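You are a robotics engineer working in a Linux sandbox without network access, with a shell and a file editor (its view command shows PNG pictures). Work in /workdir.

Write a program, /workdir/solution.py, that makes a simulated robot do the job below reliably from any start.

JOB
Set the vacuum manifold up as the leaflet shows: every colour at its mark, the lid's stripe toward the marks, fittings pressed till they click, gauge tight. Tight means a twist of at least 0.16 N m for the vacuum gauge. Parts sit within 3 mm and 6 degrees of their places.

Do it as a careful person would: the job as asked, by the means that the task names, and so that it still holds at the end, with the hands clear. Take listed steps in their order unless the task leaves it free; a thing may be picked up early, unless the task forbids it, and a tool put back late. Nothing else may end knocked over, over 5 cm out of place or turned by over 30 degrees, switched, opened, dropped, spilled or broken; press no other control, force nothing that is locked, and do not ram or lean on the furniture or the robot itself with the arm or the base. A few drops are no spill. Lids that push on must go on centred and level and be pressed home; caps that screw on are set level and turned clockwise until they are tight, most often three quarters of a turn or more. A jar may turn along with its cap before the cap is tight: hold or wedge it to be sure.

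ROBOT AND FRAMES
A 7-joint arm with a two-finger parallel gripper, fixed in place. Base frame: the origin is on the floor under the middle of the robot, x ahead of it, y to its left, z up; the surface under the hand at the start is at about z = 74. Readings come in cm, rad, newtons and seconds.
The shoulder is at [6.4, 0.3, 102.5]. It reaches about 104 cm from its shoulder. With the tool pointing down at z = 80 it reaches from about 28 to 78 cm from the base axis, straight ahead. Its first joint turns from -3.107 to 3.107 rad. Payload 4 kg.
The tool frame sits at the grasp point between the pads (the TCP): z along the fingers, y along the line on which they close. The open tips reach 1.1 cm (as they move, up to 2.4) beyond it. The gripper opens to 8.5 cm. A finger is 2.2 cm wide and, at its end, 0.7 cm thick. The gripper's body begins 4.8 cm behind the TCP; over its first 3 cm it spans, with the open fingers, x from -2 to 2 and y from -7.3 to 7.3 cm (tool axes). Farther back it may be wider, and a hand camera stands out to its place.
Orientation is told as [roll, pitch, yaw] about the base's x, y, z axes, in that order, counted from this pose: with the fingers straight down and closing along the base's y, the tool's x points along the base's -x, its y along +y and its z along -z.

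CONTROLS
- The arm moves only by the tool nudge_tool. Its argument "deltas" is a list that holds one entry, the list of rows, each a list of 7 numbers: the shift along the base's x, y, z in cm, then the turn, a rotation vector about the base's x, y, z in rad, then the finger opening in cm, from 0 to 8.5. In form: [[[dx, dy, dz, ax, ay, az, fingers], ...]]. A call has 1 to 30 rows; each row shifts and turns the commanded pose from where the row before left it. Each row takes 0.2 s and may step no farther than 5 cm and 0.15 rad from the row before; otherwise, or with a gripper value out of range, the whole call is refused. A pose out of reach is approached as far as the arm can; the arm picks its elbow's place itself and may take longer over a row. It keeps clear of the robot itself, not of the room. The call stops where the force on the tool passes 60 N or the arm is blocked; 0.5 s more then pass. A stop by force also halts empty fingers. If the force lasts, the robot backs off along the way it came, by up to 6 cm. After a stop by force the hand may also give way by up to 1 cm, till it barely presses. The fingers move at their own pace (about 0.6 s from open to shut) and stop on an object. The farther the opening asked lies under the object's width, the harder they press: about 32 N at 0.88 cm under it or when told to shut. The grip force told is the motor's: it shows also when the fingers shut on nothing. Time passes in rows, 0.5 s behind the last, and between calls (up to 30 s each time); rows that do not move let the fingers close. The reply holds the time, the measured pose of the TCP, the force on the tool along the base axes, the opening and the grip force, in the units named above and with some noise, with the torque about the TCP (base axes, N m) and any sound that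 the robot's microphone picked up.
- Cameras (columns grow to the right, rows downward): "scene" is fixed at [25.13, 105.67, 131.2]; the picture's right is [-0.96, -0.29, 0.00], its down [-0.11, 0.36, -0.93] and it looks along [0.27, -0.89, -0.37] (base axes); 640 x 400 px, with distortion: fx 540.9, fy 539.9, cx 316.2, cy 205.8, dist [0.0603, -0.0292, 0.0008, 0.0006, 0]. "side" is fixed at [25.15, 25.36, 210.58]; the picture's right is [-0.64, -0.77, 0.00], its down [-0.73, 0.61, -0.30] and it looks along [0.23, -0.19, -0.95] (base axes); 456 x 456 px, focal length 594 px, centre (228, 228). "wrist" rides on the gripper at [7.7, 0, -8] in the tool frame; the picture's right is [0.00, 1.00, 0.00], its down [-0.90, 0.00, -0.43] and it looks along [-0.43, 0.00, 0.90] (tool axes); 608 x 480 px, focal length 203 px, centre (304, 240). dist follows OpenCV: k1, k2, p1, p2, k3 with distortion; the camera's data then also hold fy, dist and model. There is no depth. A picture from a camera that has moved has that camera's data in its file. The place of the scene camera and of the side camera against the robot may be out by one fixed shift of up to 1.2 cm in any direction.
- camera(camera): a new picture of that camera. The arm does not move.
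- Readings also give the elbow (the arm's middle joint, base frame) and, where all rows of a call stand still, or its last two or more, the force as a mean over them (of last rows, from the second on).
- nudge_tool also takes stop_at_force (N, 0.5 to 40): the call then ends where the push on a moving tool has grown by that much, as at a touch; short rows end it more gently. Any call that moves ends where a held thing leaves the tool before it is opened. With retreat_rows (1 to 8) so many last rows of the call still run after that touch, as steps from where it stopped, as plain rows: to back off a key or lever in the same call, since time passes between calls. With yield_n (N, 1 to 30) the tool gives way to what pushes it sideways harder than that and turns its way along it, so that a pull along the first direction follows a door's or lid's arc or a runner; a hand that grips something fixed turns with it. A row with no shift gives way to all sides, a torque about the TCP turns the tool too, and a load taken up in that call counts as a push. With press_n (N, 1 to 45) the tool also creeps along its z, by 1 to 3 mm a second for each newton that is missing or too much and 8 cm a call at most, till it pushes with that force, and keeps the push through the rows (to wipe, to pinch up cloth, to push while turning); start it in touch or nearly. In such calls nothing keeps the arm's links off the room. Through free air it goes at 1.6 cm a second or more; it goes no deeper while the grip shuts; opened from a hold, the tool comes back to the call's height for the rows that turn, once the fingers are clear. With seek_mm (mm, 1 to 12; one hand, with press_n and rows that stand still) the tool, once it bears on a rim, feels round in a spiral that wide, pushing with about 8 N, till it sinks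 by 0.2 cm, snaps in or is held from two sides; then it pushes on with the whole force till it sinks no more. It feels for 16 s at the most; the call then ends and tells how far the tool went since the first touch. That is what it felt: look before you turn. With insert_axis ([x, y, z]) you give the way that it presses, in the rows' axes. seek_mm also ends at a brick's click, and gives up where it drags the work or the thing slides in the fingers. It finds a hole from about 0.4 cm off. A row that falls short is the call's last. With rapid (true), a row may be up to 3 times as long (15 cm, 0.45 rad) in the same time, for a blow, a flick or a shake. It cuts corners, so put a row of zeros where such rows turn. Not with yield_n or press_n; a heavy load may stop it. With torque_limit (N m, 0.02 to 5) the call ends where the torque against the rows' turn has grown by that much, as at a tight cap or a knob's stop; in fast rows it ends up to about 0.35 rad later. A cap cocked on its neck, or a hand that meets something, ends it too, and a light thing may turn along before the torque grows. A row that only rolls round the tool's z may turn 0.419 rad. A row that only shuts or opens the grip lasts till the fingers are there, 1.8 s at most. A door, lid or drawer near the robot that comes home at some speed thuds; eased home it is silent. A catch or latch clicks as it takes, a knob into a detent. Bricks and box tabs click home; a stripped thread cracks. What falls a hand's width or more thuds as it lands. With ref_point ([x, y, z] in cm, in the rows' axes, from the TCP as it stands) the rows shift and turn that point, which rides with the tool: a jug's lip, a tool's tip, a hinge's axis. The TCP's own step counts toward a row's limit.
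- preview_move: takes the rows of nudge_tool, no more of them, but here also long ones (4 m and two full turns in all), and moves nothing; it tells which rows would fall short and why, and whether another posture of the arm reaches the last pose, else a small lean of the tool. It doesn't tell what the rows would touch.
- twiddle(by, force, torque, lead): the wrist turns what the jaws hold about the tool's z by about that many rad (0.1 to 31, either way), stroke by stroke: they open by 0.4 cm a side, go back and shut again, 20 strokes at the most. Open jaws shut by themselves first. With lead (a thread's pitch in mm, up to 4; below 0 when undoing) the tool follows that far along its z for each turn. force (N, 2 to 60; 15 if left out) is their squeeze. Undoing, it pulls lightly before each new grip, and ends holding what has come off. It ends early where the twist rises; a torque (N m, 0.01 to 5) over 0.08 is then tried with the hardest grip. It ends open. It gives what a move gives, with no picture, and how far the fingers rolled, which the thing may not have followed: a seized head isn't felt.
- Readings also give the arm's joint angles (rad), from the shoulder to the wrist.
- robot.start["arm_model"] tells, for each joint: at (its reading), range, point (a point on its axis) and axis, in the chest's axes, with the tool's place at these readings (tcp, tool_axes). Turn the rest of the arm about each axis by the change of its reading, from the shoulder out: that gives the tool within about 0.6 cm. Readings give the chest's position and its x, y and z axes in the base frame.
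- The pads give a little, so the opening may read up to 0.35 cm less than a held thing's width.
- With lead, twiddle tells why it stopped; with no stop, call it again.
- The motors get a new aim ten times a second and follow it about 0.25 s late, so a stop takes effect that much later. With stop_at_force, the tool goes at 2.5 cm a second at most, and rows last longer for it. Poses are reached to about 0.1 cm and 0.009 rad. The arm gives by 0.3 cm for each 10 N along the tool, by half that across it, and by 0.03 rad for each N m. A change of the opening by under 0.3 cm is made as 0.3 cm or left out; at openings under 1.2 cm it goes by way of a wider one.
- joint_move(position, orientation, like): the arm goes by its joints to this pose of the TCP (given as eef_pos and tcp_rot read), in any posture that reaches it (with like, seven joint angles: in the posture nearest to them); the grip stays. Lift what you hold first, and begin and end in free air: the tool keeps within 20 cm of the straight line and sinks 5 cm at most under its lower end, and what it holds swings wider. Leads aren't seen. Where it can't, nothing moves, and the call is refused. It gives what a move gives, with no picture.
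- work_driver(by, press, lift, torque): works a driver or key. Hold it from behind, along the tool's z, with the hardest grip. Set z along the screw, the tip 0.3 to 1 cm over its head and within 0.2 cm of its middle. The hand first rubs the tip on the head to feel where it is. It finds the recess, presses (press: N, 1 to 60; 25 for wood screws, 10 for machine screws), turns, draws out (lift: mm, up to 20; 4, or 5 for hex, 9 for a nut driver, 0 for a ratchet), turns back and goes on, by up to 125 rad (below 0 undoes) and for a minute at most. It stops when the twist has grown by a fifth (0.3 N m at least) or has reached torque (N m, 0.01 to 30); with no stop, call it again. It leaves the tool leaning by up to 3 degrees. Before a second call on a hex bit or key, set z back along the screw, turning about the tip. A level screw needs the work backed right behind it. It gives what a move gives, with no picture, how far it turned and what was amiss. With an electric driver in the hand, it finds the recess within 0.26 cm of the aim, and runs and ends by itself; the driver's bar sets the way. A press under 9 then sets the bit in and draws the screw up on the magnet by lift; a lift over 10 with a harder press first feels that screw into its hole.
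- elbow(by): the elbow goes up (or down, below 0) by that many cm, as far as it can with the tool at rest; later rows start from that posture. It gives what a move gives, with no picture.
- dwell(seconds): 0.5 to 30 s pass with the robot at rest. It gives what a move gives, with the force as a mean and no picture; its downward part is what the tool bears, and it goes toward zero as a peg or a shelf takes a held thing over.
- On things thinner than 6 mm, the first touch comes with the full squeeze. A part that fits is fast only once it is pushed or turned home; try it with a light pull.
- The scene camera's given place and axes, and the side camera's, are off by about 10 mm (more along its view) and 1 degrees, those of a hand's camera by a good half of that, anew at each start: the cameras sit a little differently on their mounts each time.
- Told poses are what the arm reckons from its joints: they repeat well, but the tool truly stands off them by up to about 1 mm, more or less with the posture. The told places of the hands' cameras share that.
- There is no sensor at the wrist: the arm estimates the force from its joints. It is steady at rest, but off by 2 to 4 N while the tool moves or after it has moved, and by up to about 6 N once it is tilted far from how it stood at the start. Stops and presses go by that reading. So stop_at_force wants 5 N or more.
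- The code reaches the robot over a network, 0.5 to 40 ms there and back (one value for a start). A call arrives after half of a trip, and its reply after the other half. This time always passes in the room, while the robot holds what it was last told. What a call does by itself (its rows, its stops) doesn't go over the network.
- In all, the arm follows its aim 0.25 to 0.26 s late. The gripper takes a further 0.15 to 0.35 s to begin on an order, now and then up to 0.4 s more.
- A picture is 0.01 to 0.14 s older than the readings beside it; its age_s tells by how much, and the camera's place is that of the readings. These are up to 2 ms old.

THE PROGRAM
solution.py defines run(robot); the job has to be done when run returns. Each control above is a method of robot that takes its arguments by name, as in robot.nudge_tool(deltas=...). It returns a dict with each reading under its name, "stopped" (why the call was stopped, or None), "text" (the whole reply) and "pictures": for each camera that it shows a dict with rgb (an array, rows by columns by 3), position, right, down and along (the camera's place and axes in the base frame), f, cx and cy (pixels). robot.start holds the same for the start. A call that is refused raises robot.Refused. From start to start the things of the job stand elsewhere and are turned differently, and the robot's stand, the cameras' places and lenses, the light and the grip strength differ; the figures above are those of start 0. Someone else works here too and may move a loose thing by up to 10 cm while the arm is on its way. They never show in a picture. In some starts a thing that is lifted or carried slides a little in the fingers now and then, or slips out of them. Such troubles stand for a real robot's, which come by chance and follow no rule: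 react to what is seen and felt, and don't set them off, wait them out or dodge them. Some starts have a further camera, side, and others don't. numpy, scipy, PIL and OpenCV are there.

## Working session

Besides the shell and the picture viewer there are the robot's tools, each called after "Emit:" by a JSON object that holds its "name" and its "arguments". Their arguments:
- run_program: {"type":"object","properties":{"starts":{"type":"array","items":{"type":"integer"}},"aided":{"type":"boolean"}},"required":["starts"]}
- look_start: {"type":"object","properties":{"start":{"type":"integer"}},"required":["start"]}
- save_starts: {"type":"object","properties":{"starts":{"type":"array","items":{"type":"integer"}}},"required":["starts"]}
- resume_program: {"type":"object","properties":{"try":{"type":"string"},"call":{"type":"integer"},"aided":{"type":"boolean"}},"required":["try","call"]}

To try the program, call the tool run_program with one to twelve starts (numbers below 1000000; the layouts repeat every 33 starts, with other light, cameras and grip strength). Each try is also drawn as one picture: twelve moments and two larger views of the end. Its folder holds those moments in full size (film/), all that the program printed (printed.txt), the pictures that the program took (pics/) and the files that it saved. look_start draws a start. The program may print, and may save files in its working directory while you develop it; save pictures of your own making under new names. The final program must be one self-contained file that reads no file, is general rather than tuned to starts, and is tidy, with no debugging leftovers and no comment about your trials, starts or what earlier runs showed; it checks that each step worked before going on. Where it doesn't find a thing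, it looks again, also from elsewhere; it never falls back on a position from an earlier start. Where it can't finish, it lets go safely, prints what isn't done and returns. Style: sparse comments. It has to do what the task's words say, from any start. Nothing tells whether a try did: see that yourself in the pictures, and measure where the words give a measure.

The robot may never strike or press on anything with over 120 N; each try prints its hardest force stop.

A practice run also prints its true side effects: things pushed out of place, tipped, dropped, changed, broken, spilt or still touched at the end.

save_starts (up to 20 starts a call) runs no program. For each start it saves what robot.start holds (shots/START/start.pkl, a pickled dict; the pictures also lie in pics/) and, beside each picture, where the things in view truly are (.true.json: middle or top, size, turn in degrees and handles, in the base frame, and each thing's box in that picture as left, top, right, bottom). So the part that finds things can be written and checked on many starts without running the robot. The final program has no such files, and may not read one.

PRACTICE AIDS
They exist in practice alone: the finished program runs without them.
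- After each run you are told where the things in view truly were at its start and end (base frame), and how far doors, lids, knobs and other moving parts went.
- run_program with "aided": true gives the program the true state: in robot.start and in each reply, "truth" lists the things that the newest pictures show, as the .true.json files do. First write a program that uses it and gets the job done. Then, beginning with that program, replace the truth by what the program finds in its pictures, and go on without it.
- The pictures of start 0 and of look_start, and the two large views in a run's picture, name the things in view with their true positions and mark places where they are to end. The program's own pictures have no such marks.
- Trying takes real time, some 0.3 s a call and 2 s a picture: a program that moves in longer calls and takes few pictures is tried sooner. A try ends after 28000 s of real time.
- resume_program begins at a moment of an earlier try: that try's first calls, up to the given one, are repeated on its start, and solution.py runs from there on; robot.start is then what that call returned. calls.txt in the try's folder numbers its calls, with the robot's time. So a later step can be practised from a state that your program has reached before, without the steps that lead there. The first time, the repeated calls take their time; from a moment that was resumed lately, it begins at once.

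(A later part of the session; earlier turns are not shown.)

View /workdir/runs/048_start213/film.png

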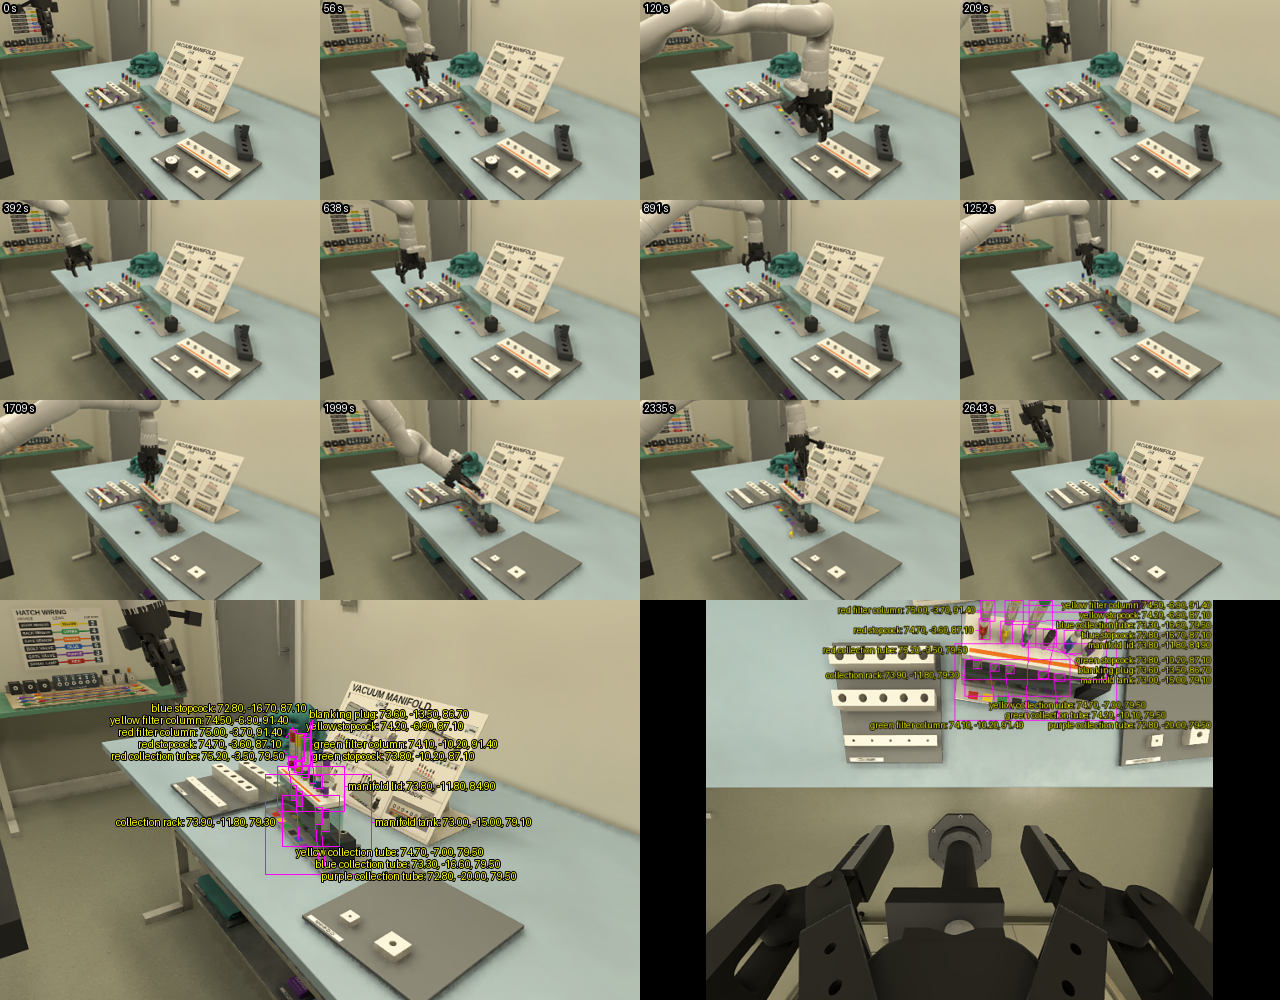

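```bash
cd /workdir; ls; ls runs 2>/dev/null | tail -12; cat lg.sh; cat sm.sh; wc -l dev/src/* 2>/dev/null || wc -l src/*
```

```text
__pycache__
dev
lg.sh
mont.py
pics
pr.sh
runs
shots
sm.sh
solution.py
src
start0
tr.py
v
vp.py
046_start60
046_start62
046_start63
046_start65
047_start52
048_start200
048_start203
048_start205
048_start207
048_start213
048_start220
048_start229
#!/bin/bash
# lg.sh RUN [from] [n]
grep -v "  look" /workdir/runs/$1/log.txt | tail -n +${2:-1} | head -${3:-60} | cut -c1-${4:-200}
#!/bin/bash
# sm.sh RUNPREFIX : one line per start
for d in $(ls -d /workdir/runs/$1* | sort -V); do echo "$(basename $d): $(grep -h 'MARK\|SETBACK\|missing \[.*\]$\|HEARD\|Error' $d/log.txt | grep -v searched | cut -c12- | sed -E 's/MARK (.*) True real [0-9]+/+\1/; s/MARK (.*) False real [0-9]+/FAIL(\1)/; s/MARK survey real/S/; s/  SETBACK /!/; s/; the commanded.*//; s/stopped in row [0-9]+: //; s/  HEARD /~/; s/(red|yellow|green|blue|purple) (t|s|c)(ube|topcock|olumn)/\1\U\2/g; s/ellow|reen|lue|urple//g' | uniq -c | sed -E 's/^ *1 //; s/^ *([0-9]+) /\1x/' | tr '\n' ' ') [$(grep MARK $d/log.txt | tail -1 | awk '{print $NF}')s]"; done
    88 src/a_head.py
   110 src/b_const.py
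   293 src/c_vision.py
   397 src/d_models.py
   196 src/e_arm.py
   507 src/f_find.py
   464 src/g_job.py
   556 src/h_steps.py
     9 src/z_main.py
  2620 total
```

```bash
cd /workdir; cat src/h_steps.py
```

```text
class Job(Hand):
    """The leaflet's steps."""

    def sight(self, seat, view):
        """Refines the place of a seat from a picture taken just over it. Tells whether it is still about there."""
        scene, there, seat.seen = self.scene, True, Pose()
        chain = [t for t in (scene.parts_tray, scene.tank, scene.rack, scene.lid) if seat.parent.rides_on(t)]
        for thing in chain:
            riders = [t for t in scene.things if t.keys and t.rides_on(thing)] * (thing is scene.lid)
            model = thing.dressed(riders) if thing is scene.lid else thing.model
            blockers = scene.blockers(thing, self.held, scene.tank, *riders) + self.load()
            result = fit_flat(model, thing.pose, [view], shift=0.12, rise=0.09, spin=0.01, reaches=(6, 4, 2.5, 1.5), blockers=blockers)
            if result.count > 40 and result.score < 1.3 * thing.sure:
                wider = fit_flat(model, thing.pose, [view], shift=0.6, spin=0.04, reaches=(16, 10, 6, 4, 2.5, 1.5), blockers=blockers)
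                result = wider if wider.score > 1.3 * result.score else result
            log("  sight", thing.name, "%.2f %d" % (result.score, result.count), result.x[[0, 1, 2, 5]] * (1, 1, 1, 57.3) if result.count else 0)  #DBG
            if result.count > (20 if result.score > 0.55 else 40):
                there = result.score > thing.sure
                found = result.pose + -result.x[2] * Z
                if there and np.hypot(*result.x[:2]) > 0.3:
                    scene.place(thing, found)
                elif there and thing is chain[-1]:
                    seat.seen = seat.parent.pose.inv() * found * thing.pose.inv() * seat.parent.pose
        return there

    def hover(self, seat, gap):
        """Sets the held thing upright just over its seat, by pictures of both."""
        arm = self.arm
        for _ in range(3):
            view = self.look()
            self.check_hold(view)
            if not self.sight(seat, view):
                self.rise(arm.aim.p[2] + 3)
                self.check_tank()
                self.carry(seat.target())
                view = self.look()
                if not self.sight(seat, view):
                    raise Setback("its place is not to be seen")
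            now = arm.pose * self.hold
            if len(seat.yaws) < 3:
                want = min(seat.target().poses, key=lambda pose: abs(wrap(pose.yaw - now.yaw)))
            else:
                want = Pose(seat.pose.p, align(now.R[:, 2], Z) @ now.R)
            want += (seat.depth + gap) * Z
            error = now.twist_to(want)
            log("  hover error", error)  #DBG
            self.move(arm.exact(want * self.hold.inv()), step=0.5, swing=0.05, stop_at_force=12)
            if np.linalg.norm(error[:2]) < 0.2 and np.linalg.norm(error[3:]) < 0.04:
                break
        self.move(arm.exact(want * self.hold.inv()), step=0.5)

    def offset(self, seat):
        """The held thing's distance beside its seat, and its height over it."""
        off = (self.arm.pose * self.hold).p - seat.pose.p
        return np.hypot(*off[:2]), off[2]

    def where(self, seat):  #DBG
        now = self.arm.pose * self.hold  #DBG
        return "%s tilt %s F %s" % ((now.p - seat.pose.p) @ seat.pose.R, (now.R[:2, 2] * 57.3).round(1), self.arm.force)  #DBG

    def push(self, force, rows=2, **options):
        """Presses straight down, giving way to the side load that the last press built up."""
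        arm = self.arm
        aside = 0.015 * (arm.force - self.idle) * (1, 1, 0) * (arm.force[2] - self.idle[2] > 6)
        if arm.send([arm.aim + aside] * rows, press_n=float(force), insert_axis=[0, 0, -1], **options):
            arm.aim = arm.pose + -(arm.force - self.idle) * (0.015, 0.015, 0.06)
        log("  push", force, options, {k: v for k, v in arm.reply.items() if k not in KNOWN})  #DBG

    def tap(self, seat, over):
        """Brings the held thing straight down from a tool pose till it touches. Tells where its tip came to rest, counted from the seat."""
        arm = self.arm
        if np.linalg.norm(over.p - arm.pose.p) > 0.12:
            self.move(arm.exact(arm.pose + max(0.3, over.p[2] - arm.pose.p[2]) * Z), arm.exact(over), step=0.4)
            self.move(arm.exact(over))
        arm.move(arm.aim + -(self.offset(seat)[1] + 0.45) * Z, step=0.12, stop_at_force=5)
        log("  tap", self.where(seat), bool(arm.stopped))  #DBG
        return (arm.pose * self.hold).p - seat.pose.p

    def probe(self, seat):
        """Taps round the expected place of a narrow hole till the held thing's tip drops in. Tells whether it has."""
        start = self.arm.pose
        port, tip = Port(unit((start(self.lens.mount.p) - seat.pose.p) * (1, 1, 0))), (start * self.hold).p - seat.pose.p
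        goal = tip
        for _ in range(30):
            goal = port.next_tap(self.tap(seat, start + (goal - tip) * (1, 1, 0)))
            if goal is None:
                return True
        return False

    def lower(self, seat, attempt):
        """Lowers the held thing into a wide opening, and feels for it if it bears on the rim. Tells whether it is in."""
        arm, deep = self.arm, seat.depth > 2
        arm.move(arm.aim + -(0.45 + min(seat.depth + 0.05, 1.6)) * Z, step=0.2 if deep else 0.15, stop_at_force=6)
        log("  lowered", self.where(seat), bool(arm.stopped))  #DBG
        if self.offset(seat)[1] > seat.depth - 0.35 or deep and arm.stopped:
            self.push(6, seek_mm=(2 if self.held.keys else 3) + 0.5 * attempt)
            log("  sought", self.where(seat))  #DBG
        aside, height = self.offset(seat)
        if height > max(seat.depth - 0.35, 0.2) or aside > (0.9 if seat.parent is self.scene.parts_tray else 0.45):
            return False
        if deep and height > 0.3:
            arm.move(arm.aim + -(height - 0.4) * Z, step=0.4, stop_at_force=8)
            arm.move(arm.aim + -(self.offset(seat)[1] + 0.3) * Z, step=0.15, stop_at_force=6)
            log("  down", self.where(seat), bool(arm.stopped))  #DBG
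        return self.offset(seat)[1] < max(0.6, seat.spare + 0.1)

    def insert(self, seat, pressing):
        """Works the held thing into its seat, and if asked presses it till it clicks."""
        arm, narrow = self.arm, seat.depth == LUER
        for attempt in range(3 if narrow else 4):
            self.hover(seat, 0.45)
            self.idle = arm.force
            log("  over", self.where(seat))  #DBG
            if (self.probe(seat) if narrow else self.lower(seat, attempt)) and (not pressing or self.press(seat, PRESSES[:2 + attempt])):
                return
            self.move(arm.aim + (seat.depth + 0.8 - self.offset(seat)[1]) * Z, step=0.4, stop_at_force=20)
        raise Setback("it does not go in")

    def bring(self, thing, views, seat):
        """Sets a thing into a seat, if there is a grip for that. A plug or column held from above is pressed home at once."""
        scene = self.scene
        choice = self.choose(thing, thing.grips(), seat.target())
        if not choice:
            return False
        self.take(thing, views, *choice)
        thing.was_done = False
        if thing is scene.lid:
            self.check_tank()
        if isinstance(thing, Pair):
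            self.see_held_wing()
        self.carry(seat.target())
        self.insert(seat, seat.depth == LUER and thing not in scene.stopcocks and (self.hold.R[2, 2] < -0.95 or self.grip.by_rim))
        if thing is scene.lid:
            self.press(seat, (12,))
        fast = seat.depth == LUER and self.arm.clicked and thing not in scene.stopcocks
        self.let_go()
        if seat.spare:
            thing.pose += (seat.pose.p[2] - thing.pose.p[2]) * Z
        if fast:
            self.settle(thing)
        return True

    def holes(self, thing, shunned=None):
        """Free holes of the tray in which a column can stand: the narrow ones first, and of these the roomiest."""
        tray = self.scene.parts_tray
        loose = self.scene.obstacles(thing, tray)
        seats = [Seat(tray, (x, y, 1.4), top - 1.4, spare=1.3) for x, _, top in BARS[1:] for y in BAR_HOLES if tray.pose]
        loose.floor, space = -99, {}
        for seat in seats:
            space[seat] = loose.gap(seat.pose(np.outer(np.arange(seat.depth, 8), Z)), 5)
            if shunned:
                space[seat] *= min(1, np.linalg.norm(seat.pose.p - shunned.centre) / 16) ** 2
        return sorted((s for s in seats if space[s] > 1.6), key=lambda s: (s.point[0], 0.02 * np.linalg.norm(s.pose.p[:2]) - space[s]))[:5]

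    def goals(self, thing):
        """Where a thing goes next: a lying column is first stood up in the tray, to be taken from above."""
        return self.holes(thing) if thing in self.scene.columns and not thing.upright else [thing.seat]

    def bare_spots(self, thing):
        """Points of the table that are well in reach, those with most room for a thing first."""
        scene = self.scene
        solids, size = scene.solids(thing), max(thing.length / 2, 2) if thing.keys else 10
        spots = scene.ground.bare[(scene.ground.bare[:, :2] % 2 == 0).all(1)]
        spots = spots[np.abs(np.linalg.norm(spots[:, :2], axis=1) - 52) < 16]
        space = np.min([solid.distance(spots + 0.5 * Z) for solid in solids] + [scene.ground.margin(spots) - 1], 0).clip(max=size + 5)
        return spots[np.argsort(-space + 0.03 * np.linalg.norm(spots - thing.centre, axis=1))]

    def rests(self, thing):
        """Poses in which a thing can lie on a bare part of the table."""
        others, poses = Obstacles(self.scene.solids(thing), 0), []
        for spot in self.bare_spots(thing)[:1 if thing.keys else 12]:
            for yaw in deg(np.arange(0, 360, 15)):
                if thing.keys:
                    side = heading(thing.pose.R[2]) if not thing.upright else 0
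                    pose = Pose(spot + (thing.radius + 0.1) * Z, turn(Z * yaw) @ turn(-Y * PI / 2) @ turn(-Z * side)) * Pose(-np.array(thing.pivot))
                else:
                    pose = flat(spot, yaw)
                points = pose(thing.hull())
                if others.gap(points) > 1.2 and self.scene.ground.margin(points).min() > 1:
                    poses.append(pose)
        return poses

    def shift(self, thing, views):
        """Lays a thing where it can be taken well, if there is a grip for that."""
        before, poses = thing.pose, []
        for pose in self.rests(thing) if self.takes(thing, thing.spare_grips()) else ():
            thing.pose = pose
            goals = [seat.target() for seat in self.goals(thing)[:1] if seat.ready]
            for grip, _ in self.takes(thing, sorted(thing.grips(), key=lambda g: g.cost)[:24])[:4]:
                if reachable(pose * grip.pose) and all(self.puts(thing, grip.pose, grip.width, goal) for goal in goals):
                    poses.append(pose)
                    break
        thing.pose = before
        choice = self.choose(thing, thing.spare_grips(), Target(poses))
        if not choice:
            return False
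        self.take(thing, views, *choice)
        self.set_down(self.carry(Target(poses)))
        return True

    def set_down(self, end):
        arm = self.arm
        self.check_grip()
        self.idle = arm.force
        if arm.move(arm.exact(end + 1 * Z), step=0.5, stop_at_force=7):
            arm.move(arm.exact(end + -0.1 * Z), step=0.2, stop_at_force=6)
        if arm.pose.p[2] > end.p[2] + 0.6:
            self.push(6, seek_mm=3)
            arm.move(Pose(np.r_[arm.pose.p[:2], end.p[2]], arm.aim.R), step=0.3, stop_at_force=6)
        self.let_go()

    def reach_from_above(self, thing, views):
        """Sets the open fingers round a seated thing along its axis; at a stopcock, with the camera over the wing."""
        facing = thing.pose.yaw if thing in self.scene.stopcocks else heading(thing.centre - SHOULDER)
        thing.pose, grips = thing.plumb(thing.pose), thing.top_grips()
        for grip in grips:
            grip.pose = thing.pose.inv() * eased(thing.pose * grip.pose)
            grip.cost += 10 * abs(wrap((thing.pose * grip.pose).yaw - facing))
        for grip, opening in self.takes(thing, grips):
            tool = thing.pose * grip.pose
            for way, _ in plans(self.arm.q, self.arm.aim, tool + 3.5 * Z, self.clearance(opening), [tool]):
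                self.reach(thing, views, grip, opening, way)
                return grip
        raise Setback("no grip from above")

    def tighten(self):
        """Screws the held gauge in. Tells whether it has become tight."""
        arm = self.arm
        for _ in range(6):
            arm.read(self.robot.twiddle(by=12.0, force=15, torque=0.22, lead=1.0))
            log("  twiddle", arm.pose.p, arm.stopped, arm.reply["fingers rolled"])  #DBG
            if "torque asked" in arm.reply["text"]:
                return True
        return False

    def press(self, seat, forces=PRESSES):
        """Presses the held thing ever harder till it clicks, then eases off. Tells whether it clicked."""
        start = self.offset(seat)[1]
        for force in forces:
            if not self.arm.clicked and self.offset(seat)[1] > start - 0.7:
                self.push(force, 7)
                log("  pressed", force, self.where(seat))  #DBG
        self.push(max(self.idle[2], 0) + 3, 8)
        log("  eased", self.where(seat))  #DBG
        return self.arm.clicked

    def wing_error(self, pose):
        """The turn that would make a stopcock's wing point toward the marks."""
        return wrap(self.scene.tank.pose.yaw - PI / 2 - pose.yaw)

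    def rolls(self, *angles):
        """Tool poses for turning the hand about its axis by one angle after another, if the wrist can do that."""
        totals = np.cumsum((0,) + angles)
        poses = [self.arm.aim * flat((0, 0, 0), -a) for a, b in zip(totals, totals[1:]) for a in np.linspace(a, b, 4)[1:]]
        return poses if track(self.arm.q, poses) is not None else None

    def see_wing(self, thing):
        """Takes a stopcock's pose from a picture of it between the open fingers, and sets these evenly round its head. Tells how far the wing is from the camera's side."""
        arm, floor = self.arm, thing.seat.pose.p[2]
        result = match_wing(thing, self.look(), np.r_[thing.pose.p[:2], floor + 0.08])
        log("  wing %.1f (was %.1f) score %.2f 0" % (np.degrees(result.pose.yaw), np.degrees(thing.pose.yaw), result.score), result.pose.p - arm.pose.p)  #DBG
        if result.score < 0.6:
            raise Setback("it is not between the fingers")
        thing.pose = result.pose
        shift = np.r_[thing.pose.p[:2], floor + thing.lows[0] + 0.15] - arm.pose(Z * finger_tip(thing.width))
        self.move(arm.exact(arm.pose + np.clip(shift, -0.3, 0.3)), step=0.3)
        return wrap(thing.pose.yaw - arm.pose.yaw)

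    def see_held_wing(self):
        """Learns where the wing points of a stopcock that hangs from the held column."""
        now = self.arm.pose * self.hold * Pair.below
        result = match_wing(self.held.stopcock, self.look(), now.p)
< truncated lines 275-287 >
... np.sign(aside)) for a in (0, FACET, 2 * PI))), [arm.aim]))
        else:
            raise Setback("its wing is not to be seen")
        yaw, error = thing.pose.yaw, self.wing_error(thing.pose)
        first = next((aside + k * FACET for k in sorted(range(-8, 9), key=abs) if self.rolls(aside + k * FACET, error + 0.05 * np.sign(error))), 0)
        self.move(*self.rolls(first))
        if abs(first) > 0.15 and abs(self.see_wing(thing)) > abs(aside):
            thing.pose = flat(thing.pose.p, yaw)
        self.move(*self.rolls((wrap(thing.pose.yaw - arm.pose.yaw) + FACET / 2) % FACET - FACET / 2) or [arm.aim])
        self.shut(thing, grip)
        for _ in range(3):
            error = self.wing_error(arm.pose * self.hold)
            log("  turn %.1f" % np.degrees(error), "rel %.1f" % np.degrees(wrap(thing.pose.yaw - arm.pose.yaw)))  #DBG
            if abs(error) < (0.08 if thing.was_done else 0.012):
                return
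            self.move(*self.rolls(error) or [arm.aim])
        if abs(self.wing_error(arm.pose * self.hold)) > 0.04:
            raise Setback("its wing cannot be turned")

    def fasten(self, thing, views):
        """Takes a seated thing from above, and screws it tight or turns it right and presses it home."""
        grip = self.reach_from_above(thing, views)
        if thing in self.scene.stopcocks:
            self.turn_wing(thing, grip)
        else:
            self.shut(thing, grip)
        self.idle = self.arm.force
        fast = self.tighten() if thing is self.scene.gauge else self.press(thing.seat)
        self.let_go()
        if not (fast or thing.was_done):
            raise Setback("it does not go home")
        self.settle(thing)

    def settle(self, thing):
        """Notes that a thing is in its place for good."""
        thing.seat.seen = Pose()
        if thing is self.scene.rack and np.cos(thing.pose.yaw - self.scene.tank.pose.yaw) < 0:
            thing.pose = thing.pose * flat((0, 0, 0), PI)
        if thing is self.scene.lid:
            thing.pose = thing.seat.pose
        if thing.seat.depth == LUER:
            thing.pose = flat(thing.seat.pose.p - 0.05 * Z, thing.pose.yaw)
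        thing.done = True

    def fish(self, stopcock):
        """Looks for a stopcock that has sunk into a wide hole of the tray, and presses its column into it as a handle. Tells whether it is there."""
        scene, tray, seat = self.scene, self.scene.parts_tray, stopcock.seat
        views = [self.look_down(tray.pose((x, y, 4)), 16, 8) for x, y in ((9, -4), (12, 4))]
        frame = scene.refit(tray, views).pose
        holes = [frame * Pose((x, y, 1.4)) for x, _, _ in BARS[1:] for y in BAR_HOLES]
        fits = [fit_flat(stopcock.head, hole, views, shift=0.2, rise=0.05, spin=1e-4, blockers=scene.blockers(tray), play=0.3) for hole in holes]
        best = max(fits, key=merit)
        log("  sunk %.2f" % merit(best), best.pose.p, best.x[:3])  #DBG
        if merit(best) < 0.55:
            return False
        column = next(t for t in scene.columns if t.seat.parent is stopcock)
        # the wing holds the head off the middle of the hole
        tray.pose, stopcock.pose = frame, flat(best.pose.p, heading(-best.x[:2]))
        stopcock.seat, stopcock.done = Seat(tray, frame.inv()(best.pose.p), 0), True
        fast = self.work([column])
        stopcock.seat, stopcock.done = seat, False
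        if not fast:
            stopcock.pose = None
            raise Setback("it cannot be got out of the hole")
        scene.join(stopcock, column)
        return True

    def advance(self, thing):
        """Looks at a thing and does what it needs next."""
        scene, seat = self.scene, thing.seat
        last = [t for t in scene.stopcocks if not t.done] == [thing] and scene.plug.done
        if last and not thing.pose and scene.parts_tray.pose and self.fish(thing):
            return
        views = self.find(thing)
        log("  at", thing.pose.p, thing.pose.R[:, 2], "yaw %.1f" % np.degrees(thing.pose.yaw), "seat", seat.pose.p)  #DBG
        if not seat.holds(thing, thing.pose):
            if not (any(self.bring(thing, views, goal) for goal in self.goals(thing)) or self.shift(thing, views) or self.make_room(thing)):
                raise Setback("no grip")
        elif thing.keys and thing not in scene.tubes:
            self.fasten(thing, views)
        else:
            self.settle(thing)

    def hindrances(self, thing):
        """The fewest loose things that stand in the way of taking a thing."""
        loose = [t for t in self.scene.things if t.keys and t.pose and not t.done and t is not thing]
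        alone = {t: Obstacles(t.solids(t.pose), -99) for t in loose if np.linalg.norm(t.centre - thing.centre) < 18}
        options = []
        for grip, _ in self.takes(thing, thing.spare_grips(), loose):
            tools = [thing.pose * grip.pose + h * Z for h in (0, 1.5, 3.5)]
            if reachable(tools[0]):
                options.append([t for t in alone if min(alone[t].hand_gap(tool, min(grip.width + 0.4, OPEN), 0.3) for tool in tools) < 0.25])
        options.sort(key=len)
        return list(dict.fromkeys(t for option in options for t in option))

    def slide(self, thing, way, wanted):
        """How far a thing has to slide one way, with what lies before it, till a wanted one can be gripped; and the poses of them all then."""
        scene = self.scene
        lying, fixed = scene.lying, scene.obstacles(*scene.lying)
        poses = {t: t.pose for t in lying}
        moving, allowed = [thing], {t: min(0, fixed.gap(t.body + 0.2 * Z)) - 0.25 for t in lying}
        try:
            for distance in np.arange(1.0, 18):
                for t in moving:
                    t.pose += way
                    if fixed.gap(t.body + 0.2 * Z) < allowed[t] or scene.ground.margin(t.body).min() < 3:
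                        return None
                    moving += [u for u in lying if u not in moving and Obstacles(t.solids(t.pose), -99).gap(u.body) < 0.5]
                for t in set(moving) & set(wanted):
                    others = scene.obstacles(t)
                    if any(others.hand_gap(t.pose * g.pose + 0.4 * Z, g.width + 1) > 0.4 and reachable(t.pose * g.pose) for g in wanted[t]):
                        return distance + 0.7, {t: t.pose for t in moving}
        finally:
            for t in lying:
                t.pose = poses[t]

    def strokes(self, thing, way, distance):
        """Straight strokes of the fingertips that push a thing one way, each with its cost."""
        scene, middle = self.scene, thing.body.mean(0)
        fixed, everything, alone = scene.obstacles(*scene.lying), scene.obstacles(), Obstacles(thing.solids(thing.pose), -99)
        floors = [floor for floor in (TABLE, TABLE + TRAY_TOP) if floor < middle[2]]
        for spin, aside, floor in product(range(4), (0, -0.45, 0.45, -0.9, 0.9, -1.15, 1.15), floors):
            point = middle + aside * np.cross(Z, way)
            for R in leanings(max(point - 3 * way, point + distance * way, key=np.linalg.norm), heading(way) + spin * PI / 2):
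                tool = Pose(point - finger_tip(FORK) * R[:, 2], R)
                tool += (floor + 0.2 - tool(hand_points(FORK)[0])[:, 2].min()) * Z
                back = next((s for s in np.arange(0, 7, 0.3) if alone.hand_gap(tool + -s * way, FORK) > 0.5), 0)
                start, end = tool + -back * way, tool + (distance + 0.6 - back) * way
                if back > 1 and reachable(start) and reachable(end):
                    gaps = [everything.hand_gap(start + h * Z, FORK, 0.5) for h in (0, 1.5, 3.5)] + [fixed.hand_gap(pose, FORK, 0.5) for pose in sample([start, end], 1.0)]
                    if min(gaps) > self.margin:
                        yield 0.2 * distance + abs(aside) + 2 * between(R[:, 2], -Z) + 0.3 * (spin % 2) + 3 * max(0, 0.38 - min(gaps)) + floor - TABLE, start, end

    def shoves(self, things):
        """The pushes that free one of the things, the best first."""
        wanted, options = {}, []
        for thing in (t for t in things if t in self.scene.lying):
            grips = sorted(rough_grips(thing), key=lambda g: g.cost)
            wanted[thing] = [g for g in grips if g.width <= 4][:54] + [g for g in grips if 4 < g.width < OPEN - 1][:10]
        for thing, angle in product(wanted, np.arange(16) * PI / 8 + (self.scene.parts_tray.pose or Pose()).yaw):
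            distance, after = self.slide(thing, level(angle), wanted) or (0, None)
            if after:
                options += [(cost + 0.5 * len(after), start, end, after) for cost, start, end in self.strokes(thing, level(angle), distance)]
        return [option[1:] for option in sorted(options, key=lambda o: o[0]) if not self.shunned(option[1])]

    def shove(self, things):
        """Pushes things along with the fingertips to where one of them can be gripped."""
        arm = self.arm
        for start, end, after in self.shoves(things)[:30]:
            for way, _ in plans(arm.q, arm.aim, start + 3.5 * Z, self.clearance(FORK), [start, end, end + 3.5 * Z]):
                log("  shove", [t.name for t in after], start.p, end.p - start.p)  #DBG
                self.failed.append(start)
                self.set_fingers(FORK)
                self.move(*way)
                self.move(arm.exact(start + 1.2 * Z), step=1.2)
                self.move(arm.exact(start), step=0.3, stop_at_force=8)
                arm.move(arm.exact(end), step=0.5, stop_at_force=10)
                log("  shoved", arm.pose.p - end.p, arm.force, arm.stopped)  #DBG
                self.move(arm.aim + 0.4 * unit(start.p - end.p), step=0.4)
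                self.move(arm.aim + 4 * Z, step=1.5)
                for thing, pose in after.items():
                    thing.pose = pose + (arm.pose.p - end.p) * (1, 1, 0)
                return True
        return False

    def make_room(self, thing):
        """Moves a loose thing out of the way of another, or else pushes them to where there is room."""
        queue = self.hindrances(thing)
        log("  hindered by", [t.name for t in queue])  #DBG
        for other in queue:
            standing = other in self.scene.columns and other.upright
            if standing or self.takes(other, other.spare_grips()):
                views = self.find(other)
                if any(self.bring(other, views, hole) for hole in self.holes(other, thing)) if standing else self.shift(other, views):
                    return True
            queue += [t for t in self.hindrances(other) if t not in queue and t is not thing]
        return self.shove([thing] + queue)

    def easiest(self, things):
        known = sorted((t for t in things if t.pose), key=lambda t: (not t.seat.holds(t, t.pose), not t.upright))
        tests = (lambda t: t.upright or self.takes(t, t.grips()), lambda t: self.takes(t, t.spare_grips()))
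        return next((t for test in tests for t in known if test(t)), (known + things)[0])

    def reopen(self):
        """The fittings that may have come loose with a pop; they are to be checked and pressed again."""
        mounted = [t for t in self.scene.things if t.done and t.seat.depth == LUER]
        topmost = [t for t in mounted if all(other.seat.parent is not t for other in mounted)]
        for thing in topmost:
            thing.done, thing.was_done = False, True
        self.arm.popped = False
        return topmost

    def work(self, things):
        """Installs the things of one step, the easiest first. Tells whether all are in."""
        trouble = Counter()
        while True:
            if self.arm.popped:
                things += [t for t in self.reopen() if t not in things]
                trouble.update(dict.fromkeys(things, 0.5))
            todo = [t for t in things if not t.done and t.seat.ready and trouble[t] < TRIES]
            if not todo:
                return all(t.done for t in things)
            least = min(trouble[t] for t in todo)
            thing = self.easiest([t for t in todo if trouble[t] < least + 1])
            self.margin = MARGIN * max(0, 1 - trouble[thing] // 1 / 3)
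            trouble[thing] += 0.2
            try:
                log(thing.name, "trouble %.1f" % trouble[thing])  #DBG
                self.advance(thing)
                mark(self, thing.name + " True") if thing.done else 0  #DBG
            except self.troubles as setback:
                log("  SETBACK", setback if isinstance(setback, Setback) else traceback.format_exc())  #DBG
                trouble[thing] += 2 if not thing.pose else 1
                self.recover()

    def put_back(self):
        """Returns the held thing to where it was taken."""
        arm = self.arm
        home = self.held.pose * self.hold.inv()
        if np.linalg.norm((home.p - arm.pose.p)[:2]) > 1:
            self.rise(arm.aim.p[2] + 3)
            home = self.carry(Target([self.held.pose], self.lifted))
        self.set_down(home)

    def put_aside(self):
        """Sets the held thing down on a bare part of the table, leaning as it did when it was taken."""
        thing = self.held
        self.rise(self.arm.aim.p[2] + 3)
        fingers = (thing.pose * self.hold.inv())(hand_points(round(self.width + 1, 1))[0])
        footed = thing.pose + -np.r_[thing.centre[:2], min(thing.body[:, 2].min(), fingers[:, 2].min() - 0.1)]
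        self.set_down(self.carry(Target([flat(spot, yaw) * footed for spot in self.bare_spots(thing)[:30:10] for yaw in deg(np.arange(0, 360, 30))])))

    def put_here(self):
        """Lowers the held thing till it touches, and lets it go."""
        arm = self.arm
        lowest = (arm.pose * self.hold)(self.held.hull())[:, 2].min()
        arm.move(arm.pose + (TABLE - lowest) * Z, step=0.4, stop_at_force=6)
        self.let_go()

    def recover(self):
        """Frees the hand after a setback."""
        arm = self.arm
        for put in (self.put_back, self.put_aside, self.put_here):
            if self.holding():
                log("  ", put.__name__)  #DBG
                with suppress(*self.troubles):
                    put()
        if self.held:
            self.held.pose = self.held.last = None
        self.held, self.hold = None, None
        arm.stay(1, grip=max(arm.grip, arm.opening + 0.6))
        with suppress(*self.troubles):
            self.rise(min(arm.pose.p[2] + 7, 100))

    def begin(self):
        """Finds the things. Tells whether that worked."""
        for strict in (True, True, False, False):
            try:
                self.survey(strict)
                return True
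            except self.troubles:
                log("  SETBACK", traceback.format_exc())  #DBG
                self.recover()
        return False

    def end(self):
        with suppress(*self.troubles):
            self.rest()
        left = [thing.name for step in self.scene.steps for thing in step if not thing.done]
        print("Not done: " + ", ".join(left) if left else "The manifold is set up.")
```

```bash
cd /workdir; grep -n "green stopcock" runs/048_start203/log.txt | cut -c1-220 | tail -50
```

```text
161: 206   454   hindered by ['purple tube', 'red column', 'blue tube', 'green stopcock']
172: 214   512   refit green stopcock 0.74 150 [0.04 0.01 0.  ]
348: 419   785 green stopcock trouble 0.2
352: 425   802   refit green stopcock 0.68 215 [-0.06 -0.05  0.  ]
370: 452   843 green stopcock trouble 0.4
373: 457   848   refit green stopcock 0.55 284 [ 0.03 -0.05 -0.01]
403: 496   910   refit green stopcock 0.43 336 [-0.01  0.05 -0.04]
489: 618  1095   refit green stopcock 0.36 160 [-0.06 -0.03 -0.17]
547: 701  1288 green stopcock trouble 1.6
550: 706  1298   refit green stopcock 0.50 313 [-0.07  0.   -0.01]
570: 728  1325 MARK green stopcock True real 1560
```

```bash
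cd /workdir; sed -n 348,410p runs/048_start203/log.txt | cut -c1-200; echo ......; sed -n 545,575p runs/048_start203/log.txt | cut -c1-200; sed -n 270,292p src/h_steps.py
```

```text
 419   785 green stopcock trouble 0.2
 423   798   look 97
 425   802   look 98
 425   802   refit parts tray 0.66 833 [-0.01 -0.01 -0.02]
 425   802   refit green stopcock 0.68 215 [-0.06 -0.05  0.  ]
 425   802   at [56.18 28.52 75.66] [-0.89 -0.45  0.  ] yaw -63.1 seat [61.95 -0.38 85.49]
 425   802   grip cost 1.09 open 2.25 lean 37 [-0.86  1.96  3.55] axis [ 0.8 -0.  -0.6] tried 1
 429   808   look 99
 429   808   last look 0.53 72 aside 0.05, all 0.62 [0.01 0.01 0.  ]
 432   812   at grip [ 0.06 -0.01  0.02] [-1.9 -0.6  0.2] None
 433   813   shut 1.12 of 1.15 34.1 [-1.  -0.3 -0.7] None
 436   815   look 100
 436   815   hold firm 0.59 32 [-0.02  0.01  0.   -0.   -0.   -0.    0.01  0.    0.   -0.24] slid 0.64 [-0.03  0.01  0.    0.   -0.03  0.   -0.    0.    0.   -0.21]
 439   825   look 101
 439   825   hold firm 0.54 32 [ 0.02  0.01 -0.   -0.   -0.    0.    0.    0.   -0.   -0.25] slid 0.50 [ 0.08 -0.01  0.01  0.    0.13  0.    0.01 -0.   -0.   -0.42]
 439   825   sight tank 0.93 45 [-0.03  0.01  0.01 -0.04]
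 439   825   sight lid 0.78 115 [0.05 0.02 0.03 0.01]
 439   825   hover error [-0.16  0.   -1.08 -0.    0.   -0.  ]
 441   827   over [-0.04 -0.01  1.19] tilt [0.2 0.2] F [-1.1 -0.9 -0.4]
 442   830   tap [-0.04  0.01  0.18] tilt [0.3 0.1] F [-0.9 -0.4 -0.7] True
 445   834   tap [-0.11  0.31  0.89] tilt [0.1 0.1] F [-0.8 -0.6 -0.9] True
 448   839   tap [-0.    0.02  0.19] tilt [ 0.1 -0.1] F [-1.4  1.5 -0.6] True
 452   843 green stopcock trouble 0.4
 455   846   look 102
 457   848   look 103
 457   848   refit green stopcock 0.55 284 [ 0.03 -0.05 -0.01]
 457   848   at [62.05 -0.41 85.67] [-0.  0.  1.] yaw 111.3 seat [62.   -0.36 85.49]
 457   848   SETBACK no grip from above
 460   856 blue stopcock trouble 0.2
 462   861   look 104
 464   863   look 105
 464   863   refit parts tray 0.57 691 [0.04 0.03 0.  ]
 464   863   refit red column 0.65 402 [0.04 0.12 0.12]
 464   863   refit red stopcock 0.73 115 [-0.02  0.01  0.  ]
 464   863   refit blue stopcock 0.73 233 [ 0.03 -0.04  0.1 ]
 464   863   at [61.76 39.67 74.16] [ 0.09 -0.87  0.49] yaw -8.6 seat [64.36 -6.53 85.49]
 464   863   grip cost 1.21 open 2.95 lean 1 [-1.03  1.94  3.42] axis [ 0.87  0.   -0.5 ] tried 1
 468   870   look 106
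 468   870   last look 0.72 65 aside 0.04, all 0.66 [-0.01  0.    0.01]
 471   873   at grip [ 0.01 -0.03  0.03] [-0.1  0.   1.7] None
 472   874   shut 1.08 of 1.15 33.9 [0.  0.2 1.2] None
 475   877   look 107
 475   877   hold firm 0.68 31 [-0.   -0.    0.   -0.    0.   -0.   -0.01  0.    0.   -0.22] slid 0.68 [-0.   -0.    0.01 -0.    0.   -0.   -0.01  0.    0.   -0.21]
 478   887   look 108
 478   887   hold firm 0.65 31 [ 0.01  0.01  0.   -0.    0.    0.    0.01  0.   -0.   -0.23] slid 0.57 [-0.03  0.01  0.   -0.   -0.    0.   -0.01  0.    0.   -0.26]
 478   887   sight tank 0.90 85 [-0.04  0.05  0.02 -0.  ]
 478   887   sight lid 0.83 164 [0.02 0.06 0.05 0.06]
 478   887   hover error [ 0.03  0.09 -1.08  0.01 -0.   -0.  ]
 480   889   over [0.06 0.09 1.23] tilt [-0.1 -0.2] F [-1.8 -0.4 -0.2]
 481   891   tap [0.07 0.1  0.86] tilt [-0.3 -0.2] F [-1.9 -0.1  0. ] True
 484   895   tap [-0.01 -0.13  0.86] tilt [0.1 0. ] F [-0.8 -0.9 -0.1] True
 487   900   tap [-0.04  0.    0.19] tilt [-0.3 -0.2] F [-1.5  0.1 -0.1] True
 491   904 blue stopcock trouble 0.4
 494   907   look 109
 496   910   look 110
 496   910   refit green stopcock 0.43 336 [-0.01  0.05 -0.04]
 496   910   refit blue stopcock 0.50 270 [ 0.04 -0.04 -0.02]
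 496   910   at [64.41 -6.48 85.66] [0. 0. 1.] yaw 99.0 seat [64.39 -6.47 85.49]
 500   917   look 111
 500   917   last look 0.54 59 aside 0.11, all 0.51 [-0.01  0.01  0.  ]
 503   920   at grip [ 0.02 -0.05 -0.05] [-0.1 -1.1  1.1] None
 504   920   look 112
 504   920   wing 98.3 (was 98.8) score 0.95 0 [-0.06  0.06 -4.81]
......
 690  1266   at grip [-0.05  0.03 -0.06] [-1.4 -1.1  0.7] None
 691  1267   shut 1.22 of 1.74 34.3 [-1.1  0.1  5.8] None
 701  1288 green stopcock trouble 1.6
 704  1295   look 142
 706  1298   look 143
 706  1298   refit green stopcock 0.50 313 [-0.07  0.   -0.01]
 706  1298   refit plug 0.80 160 [ 0.06 -0.   -0.06]
 706  1298   at [61.98 -0.41 85.66] [-0.  0.  1.] yaw 111.5 seat [62.   -0.36 85.49]
 710  1303   look 144
 710  1303   last look 0.59 58 aside 0.13, all 0.50 [-0.  0.  0.]
 713  1306   at grip [-0.03 -0.02  0.05] [-0.9 -2.5  0.4] None
 714  1306   look 145
 714  1306   wing 112.3 (was 111.4) score 0.95 0 [ 0.02  0.04 -4.91]
 717  1309   look 146
 717  1309   wing 107.2 (was 112.3) score 0.97 0 [-0.12  0.   -4.87]
 720  1312   shut 1.12 of 1.15 33.1 [-1.1 -2.2 -0.9] None
 720  1312   turn 89.1 rel 45.1
 721  1315   turn -0.0 rel -44.0
 722  1317   push 15 {} {'stopped': None}
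 722  1317   pressed 15 [ 0.06 -0.    0.03] tilt [-0.2 -0.2] F [-4.9 -1.9 14.8]
 723  1319   HEARD snap
 723  1319   push 24 {} {'stopped': None, 'heard': 'snap'}
 723  1319   pressed 24 [ 0.06 -0.03 -0.07] tilt [-0.4 -0.1] F [-6.6  0.2 23. ]
 724  1321   push 3 {} {'stopped': None}
 724  1321   eased [ 0.02 -0.09 -0.06] tilt [-0.1 -0.2] F [ 0.3 -0.1  3.1]
 728  1325 MARK green stopcock True real 1560
 728  1325 plug trouble 1.6
 731  1328   look 147
 733  1330   look 148
 733  1330   refit plug 0.78 102 [-0.05 -0.07 -0.02]
 733  1330   at [63.07 -3.54 85.49] [-0. -0.  1.] yaw -98.5 seat [63.05 -3.43 85.49]

    def see_held_wing(self):
        """Learns where the wing points of a stopcock that hangs from the held column."""
        now = self.arm.pose * self.hold * Pair.below
        result = match_wing(self.held.stopcock, self.look(), now.p)
        log("  held wing %.1f (was %.1f) score %.2f" % (np.degrees(result.pose.yaw), np.degrees(now.yaw), result.score), result.pose.p - now.p)  #DBG
        if result.score < 0.5:
            raise Setback("its wing is not to be seen")
        self.hold = self.hold * flat((0, 0, 0), result.pose.yaw - now.yaw)

    def turn_wing(self, thing, grip):
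        """Grips the stopcock between the open fingers by two facets of its head, and turns its wing toward the marks."""
        arm = self.arm
        for _ in range(3):
            aside = self.see_wing(thing)
            if abs(aside) < 0.6:
                break
            self.move(*next(filter(None, (self.rolls(aside - a * np.sign(aside)) for a in (0, FACET, 2 * PI))), [arm.aim]))
        else:
            raise Setback("its wing is not to be seen")
        yaw, error = thing.pose.yaw, self.wing_error(thing.pose)
        first = next((aside + k * FACET for k in sorted(range(-8, 9), key=abs) if self.rolls(aside + k * FACET, error + 0.05 * np.sign(error))), 0)
        self.move(*self.rolls(first))
```

```bash
cd /workdir; ls runs/048_start203; grep -n "wing\|  turn\|calib\|tank" runs/048_start203/log.txt | grep -v sight | cut -c1-200 | head -60; tail -5 runs/048_start203/printed.txt | cut -c1-3000
```

```text
calls.txt
film
film.png
log.txt
pics
printed.txt
replies.txt
solution.py
state_1007.pkl
state_1070.pkl
state_1133.pkl
state_1137.pkl
state_139.pkl
state_171.pkl
state_202.pkl
state_268.pkl
state_299.pkl
state_331.pkl
state_35.pkl
state_364.pkl
state_419.pkl
state_518.pkl
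state_638.pkl
state_728.pkl
state_748.pkl
state_816.pkl
state_83.pkl
state_861.pkl
state_922.pkl
views.pkl
6:  13    22 calibrated 5 mad 0.15 [62.55 -1.92 73.97] [ 7.47 -0.66 -7.24] [0.16 0.17 0.17 0.23 0.15]
13:  25    50 calibrated 6 mad 0.17 [62.55 -1.92 73.97] [ 7.44 -0.65 -7.27] [0.2  0.2  0.25 0.23 0.15 0.18]
287: 348   686   tank 0.85 [-0.02  0.05  0.  ]
336: 407   767   wing 111.5 (was 111.6) score 0.98 0 [ 0.03 -0.04 -4.78]
338: 411   772   turn 89.9 rel 0.2
339: 412   775   turn 0.0 rel -89.7
410: 504   920   wing 98.3 (was 98.8) score 0.95 0 [-0.06  0.06 -4.81]
412: 507   922   wing 99.8 (was 98.3) score 0.96 0 [ 0.02 -0.04 -4.82]
414: 510   926   turn 103.0 rel 22.7
415: 511   929   turn 0.0 rel -80.3
495: 626  1106   wing -119.3 (was -117.7) score 0.96 0 [ 0.04  0.01 -4.74]
497: 630  1111   turn -39.4 rel 0.2
498: 631  1112   turn -0.2 rel 39.4
557: 714  1306   wing 112.3 (was 111.4) score 0.95 0 [ 0.02  0.04 -4.91]
559: 717  1309   wing 107.2 (was 112.3) score 0.97 0 [-0.12  0.   -4.87]
561: 720  1312   turn 89.1 rel 45.1
562: 721  1315   turn -0.0 rel -44.0
625: 802  1434   wing 79.3 (was 78.8) score 0.96 0 [ 0.08 -0.06 -4.78]
627: 805  1436   wing 79.7 (was 79.3) score 0.96 0 [-0.01 -0.   -4.86]
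629: 808  1439   turn 122.1 rel 22.3
630: 809  1443   turn 0.1 rel -99.7
The manifold is set up.
```

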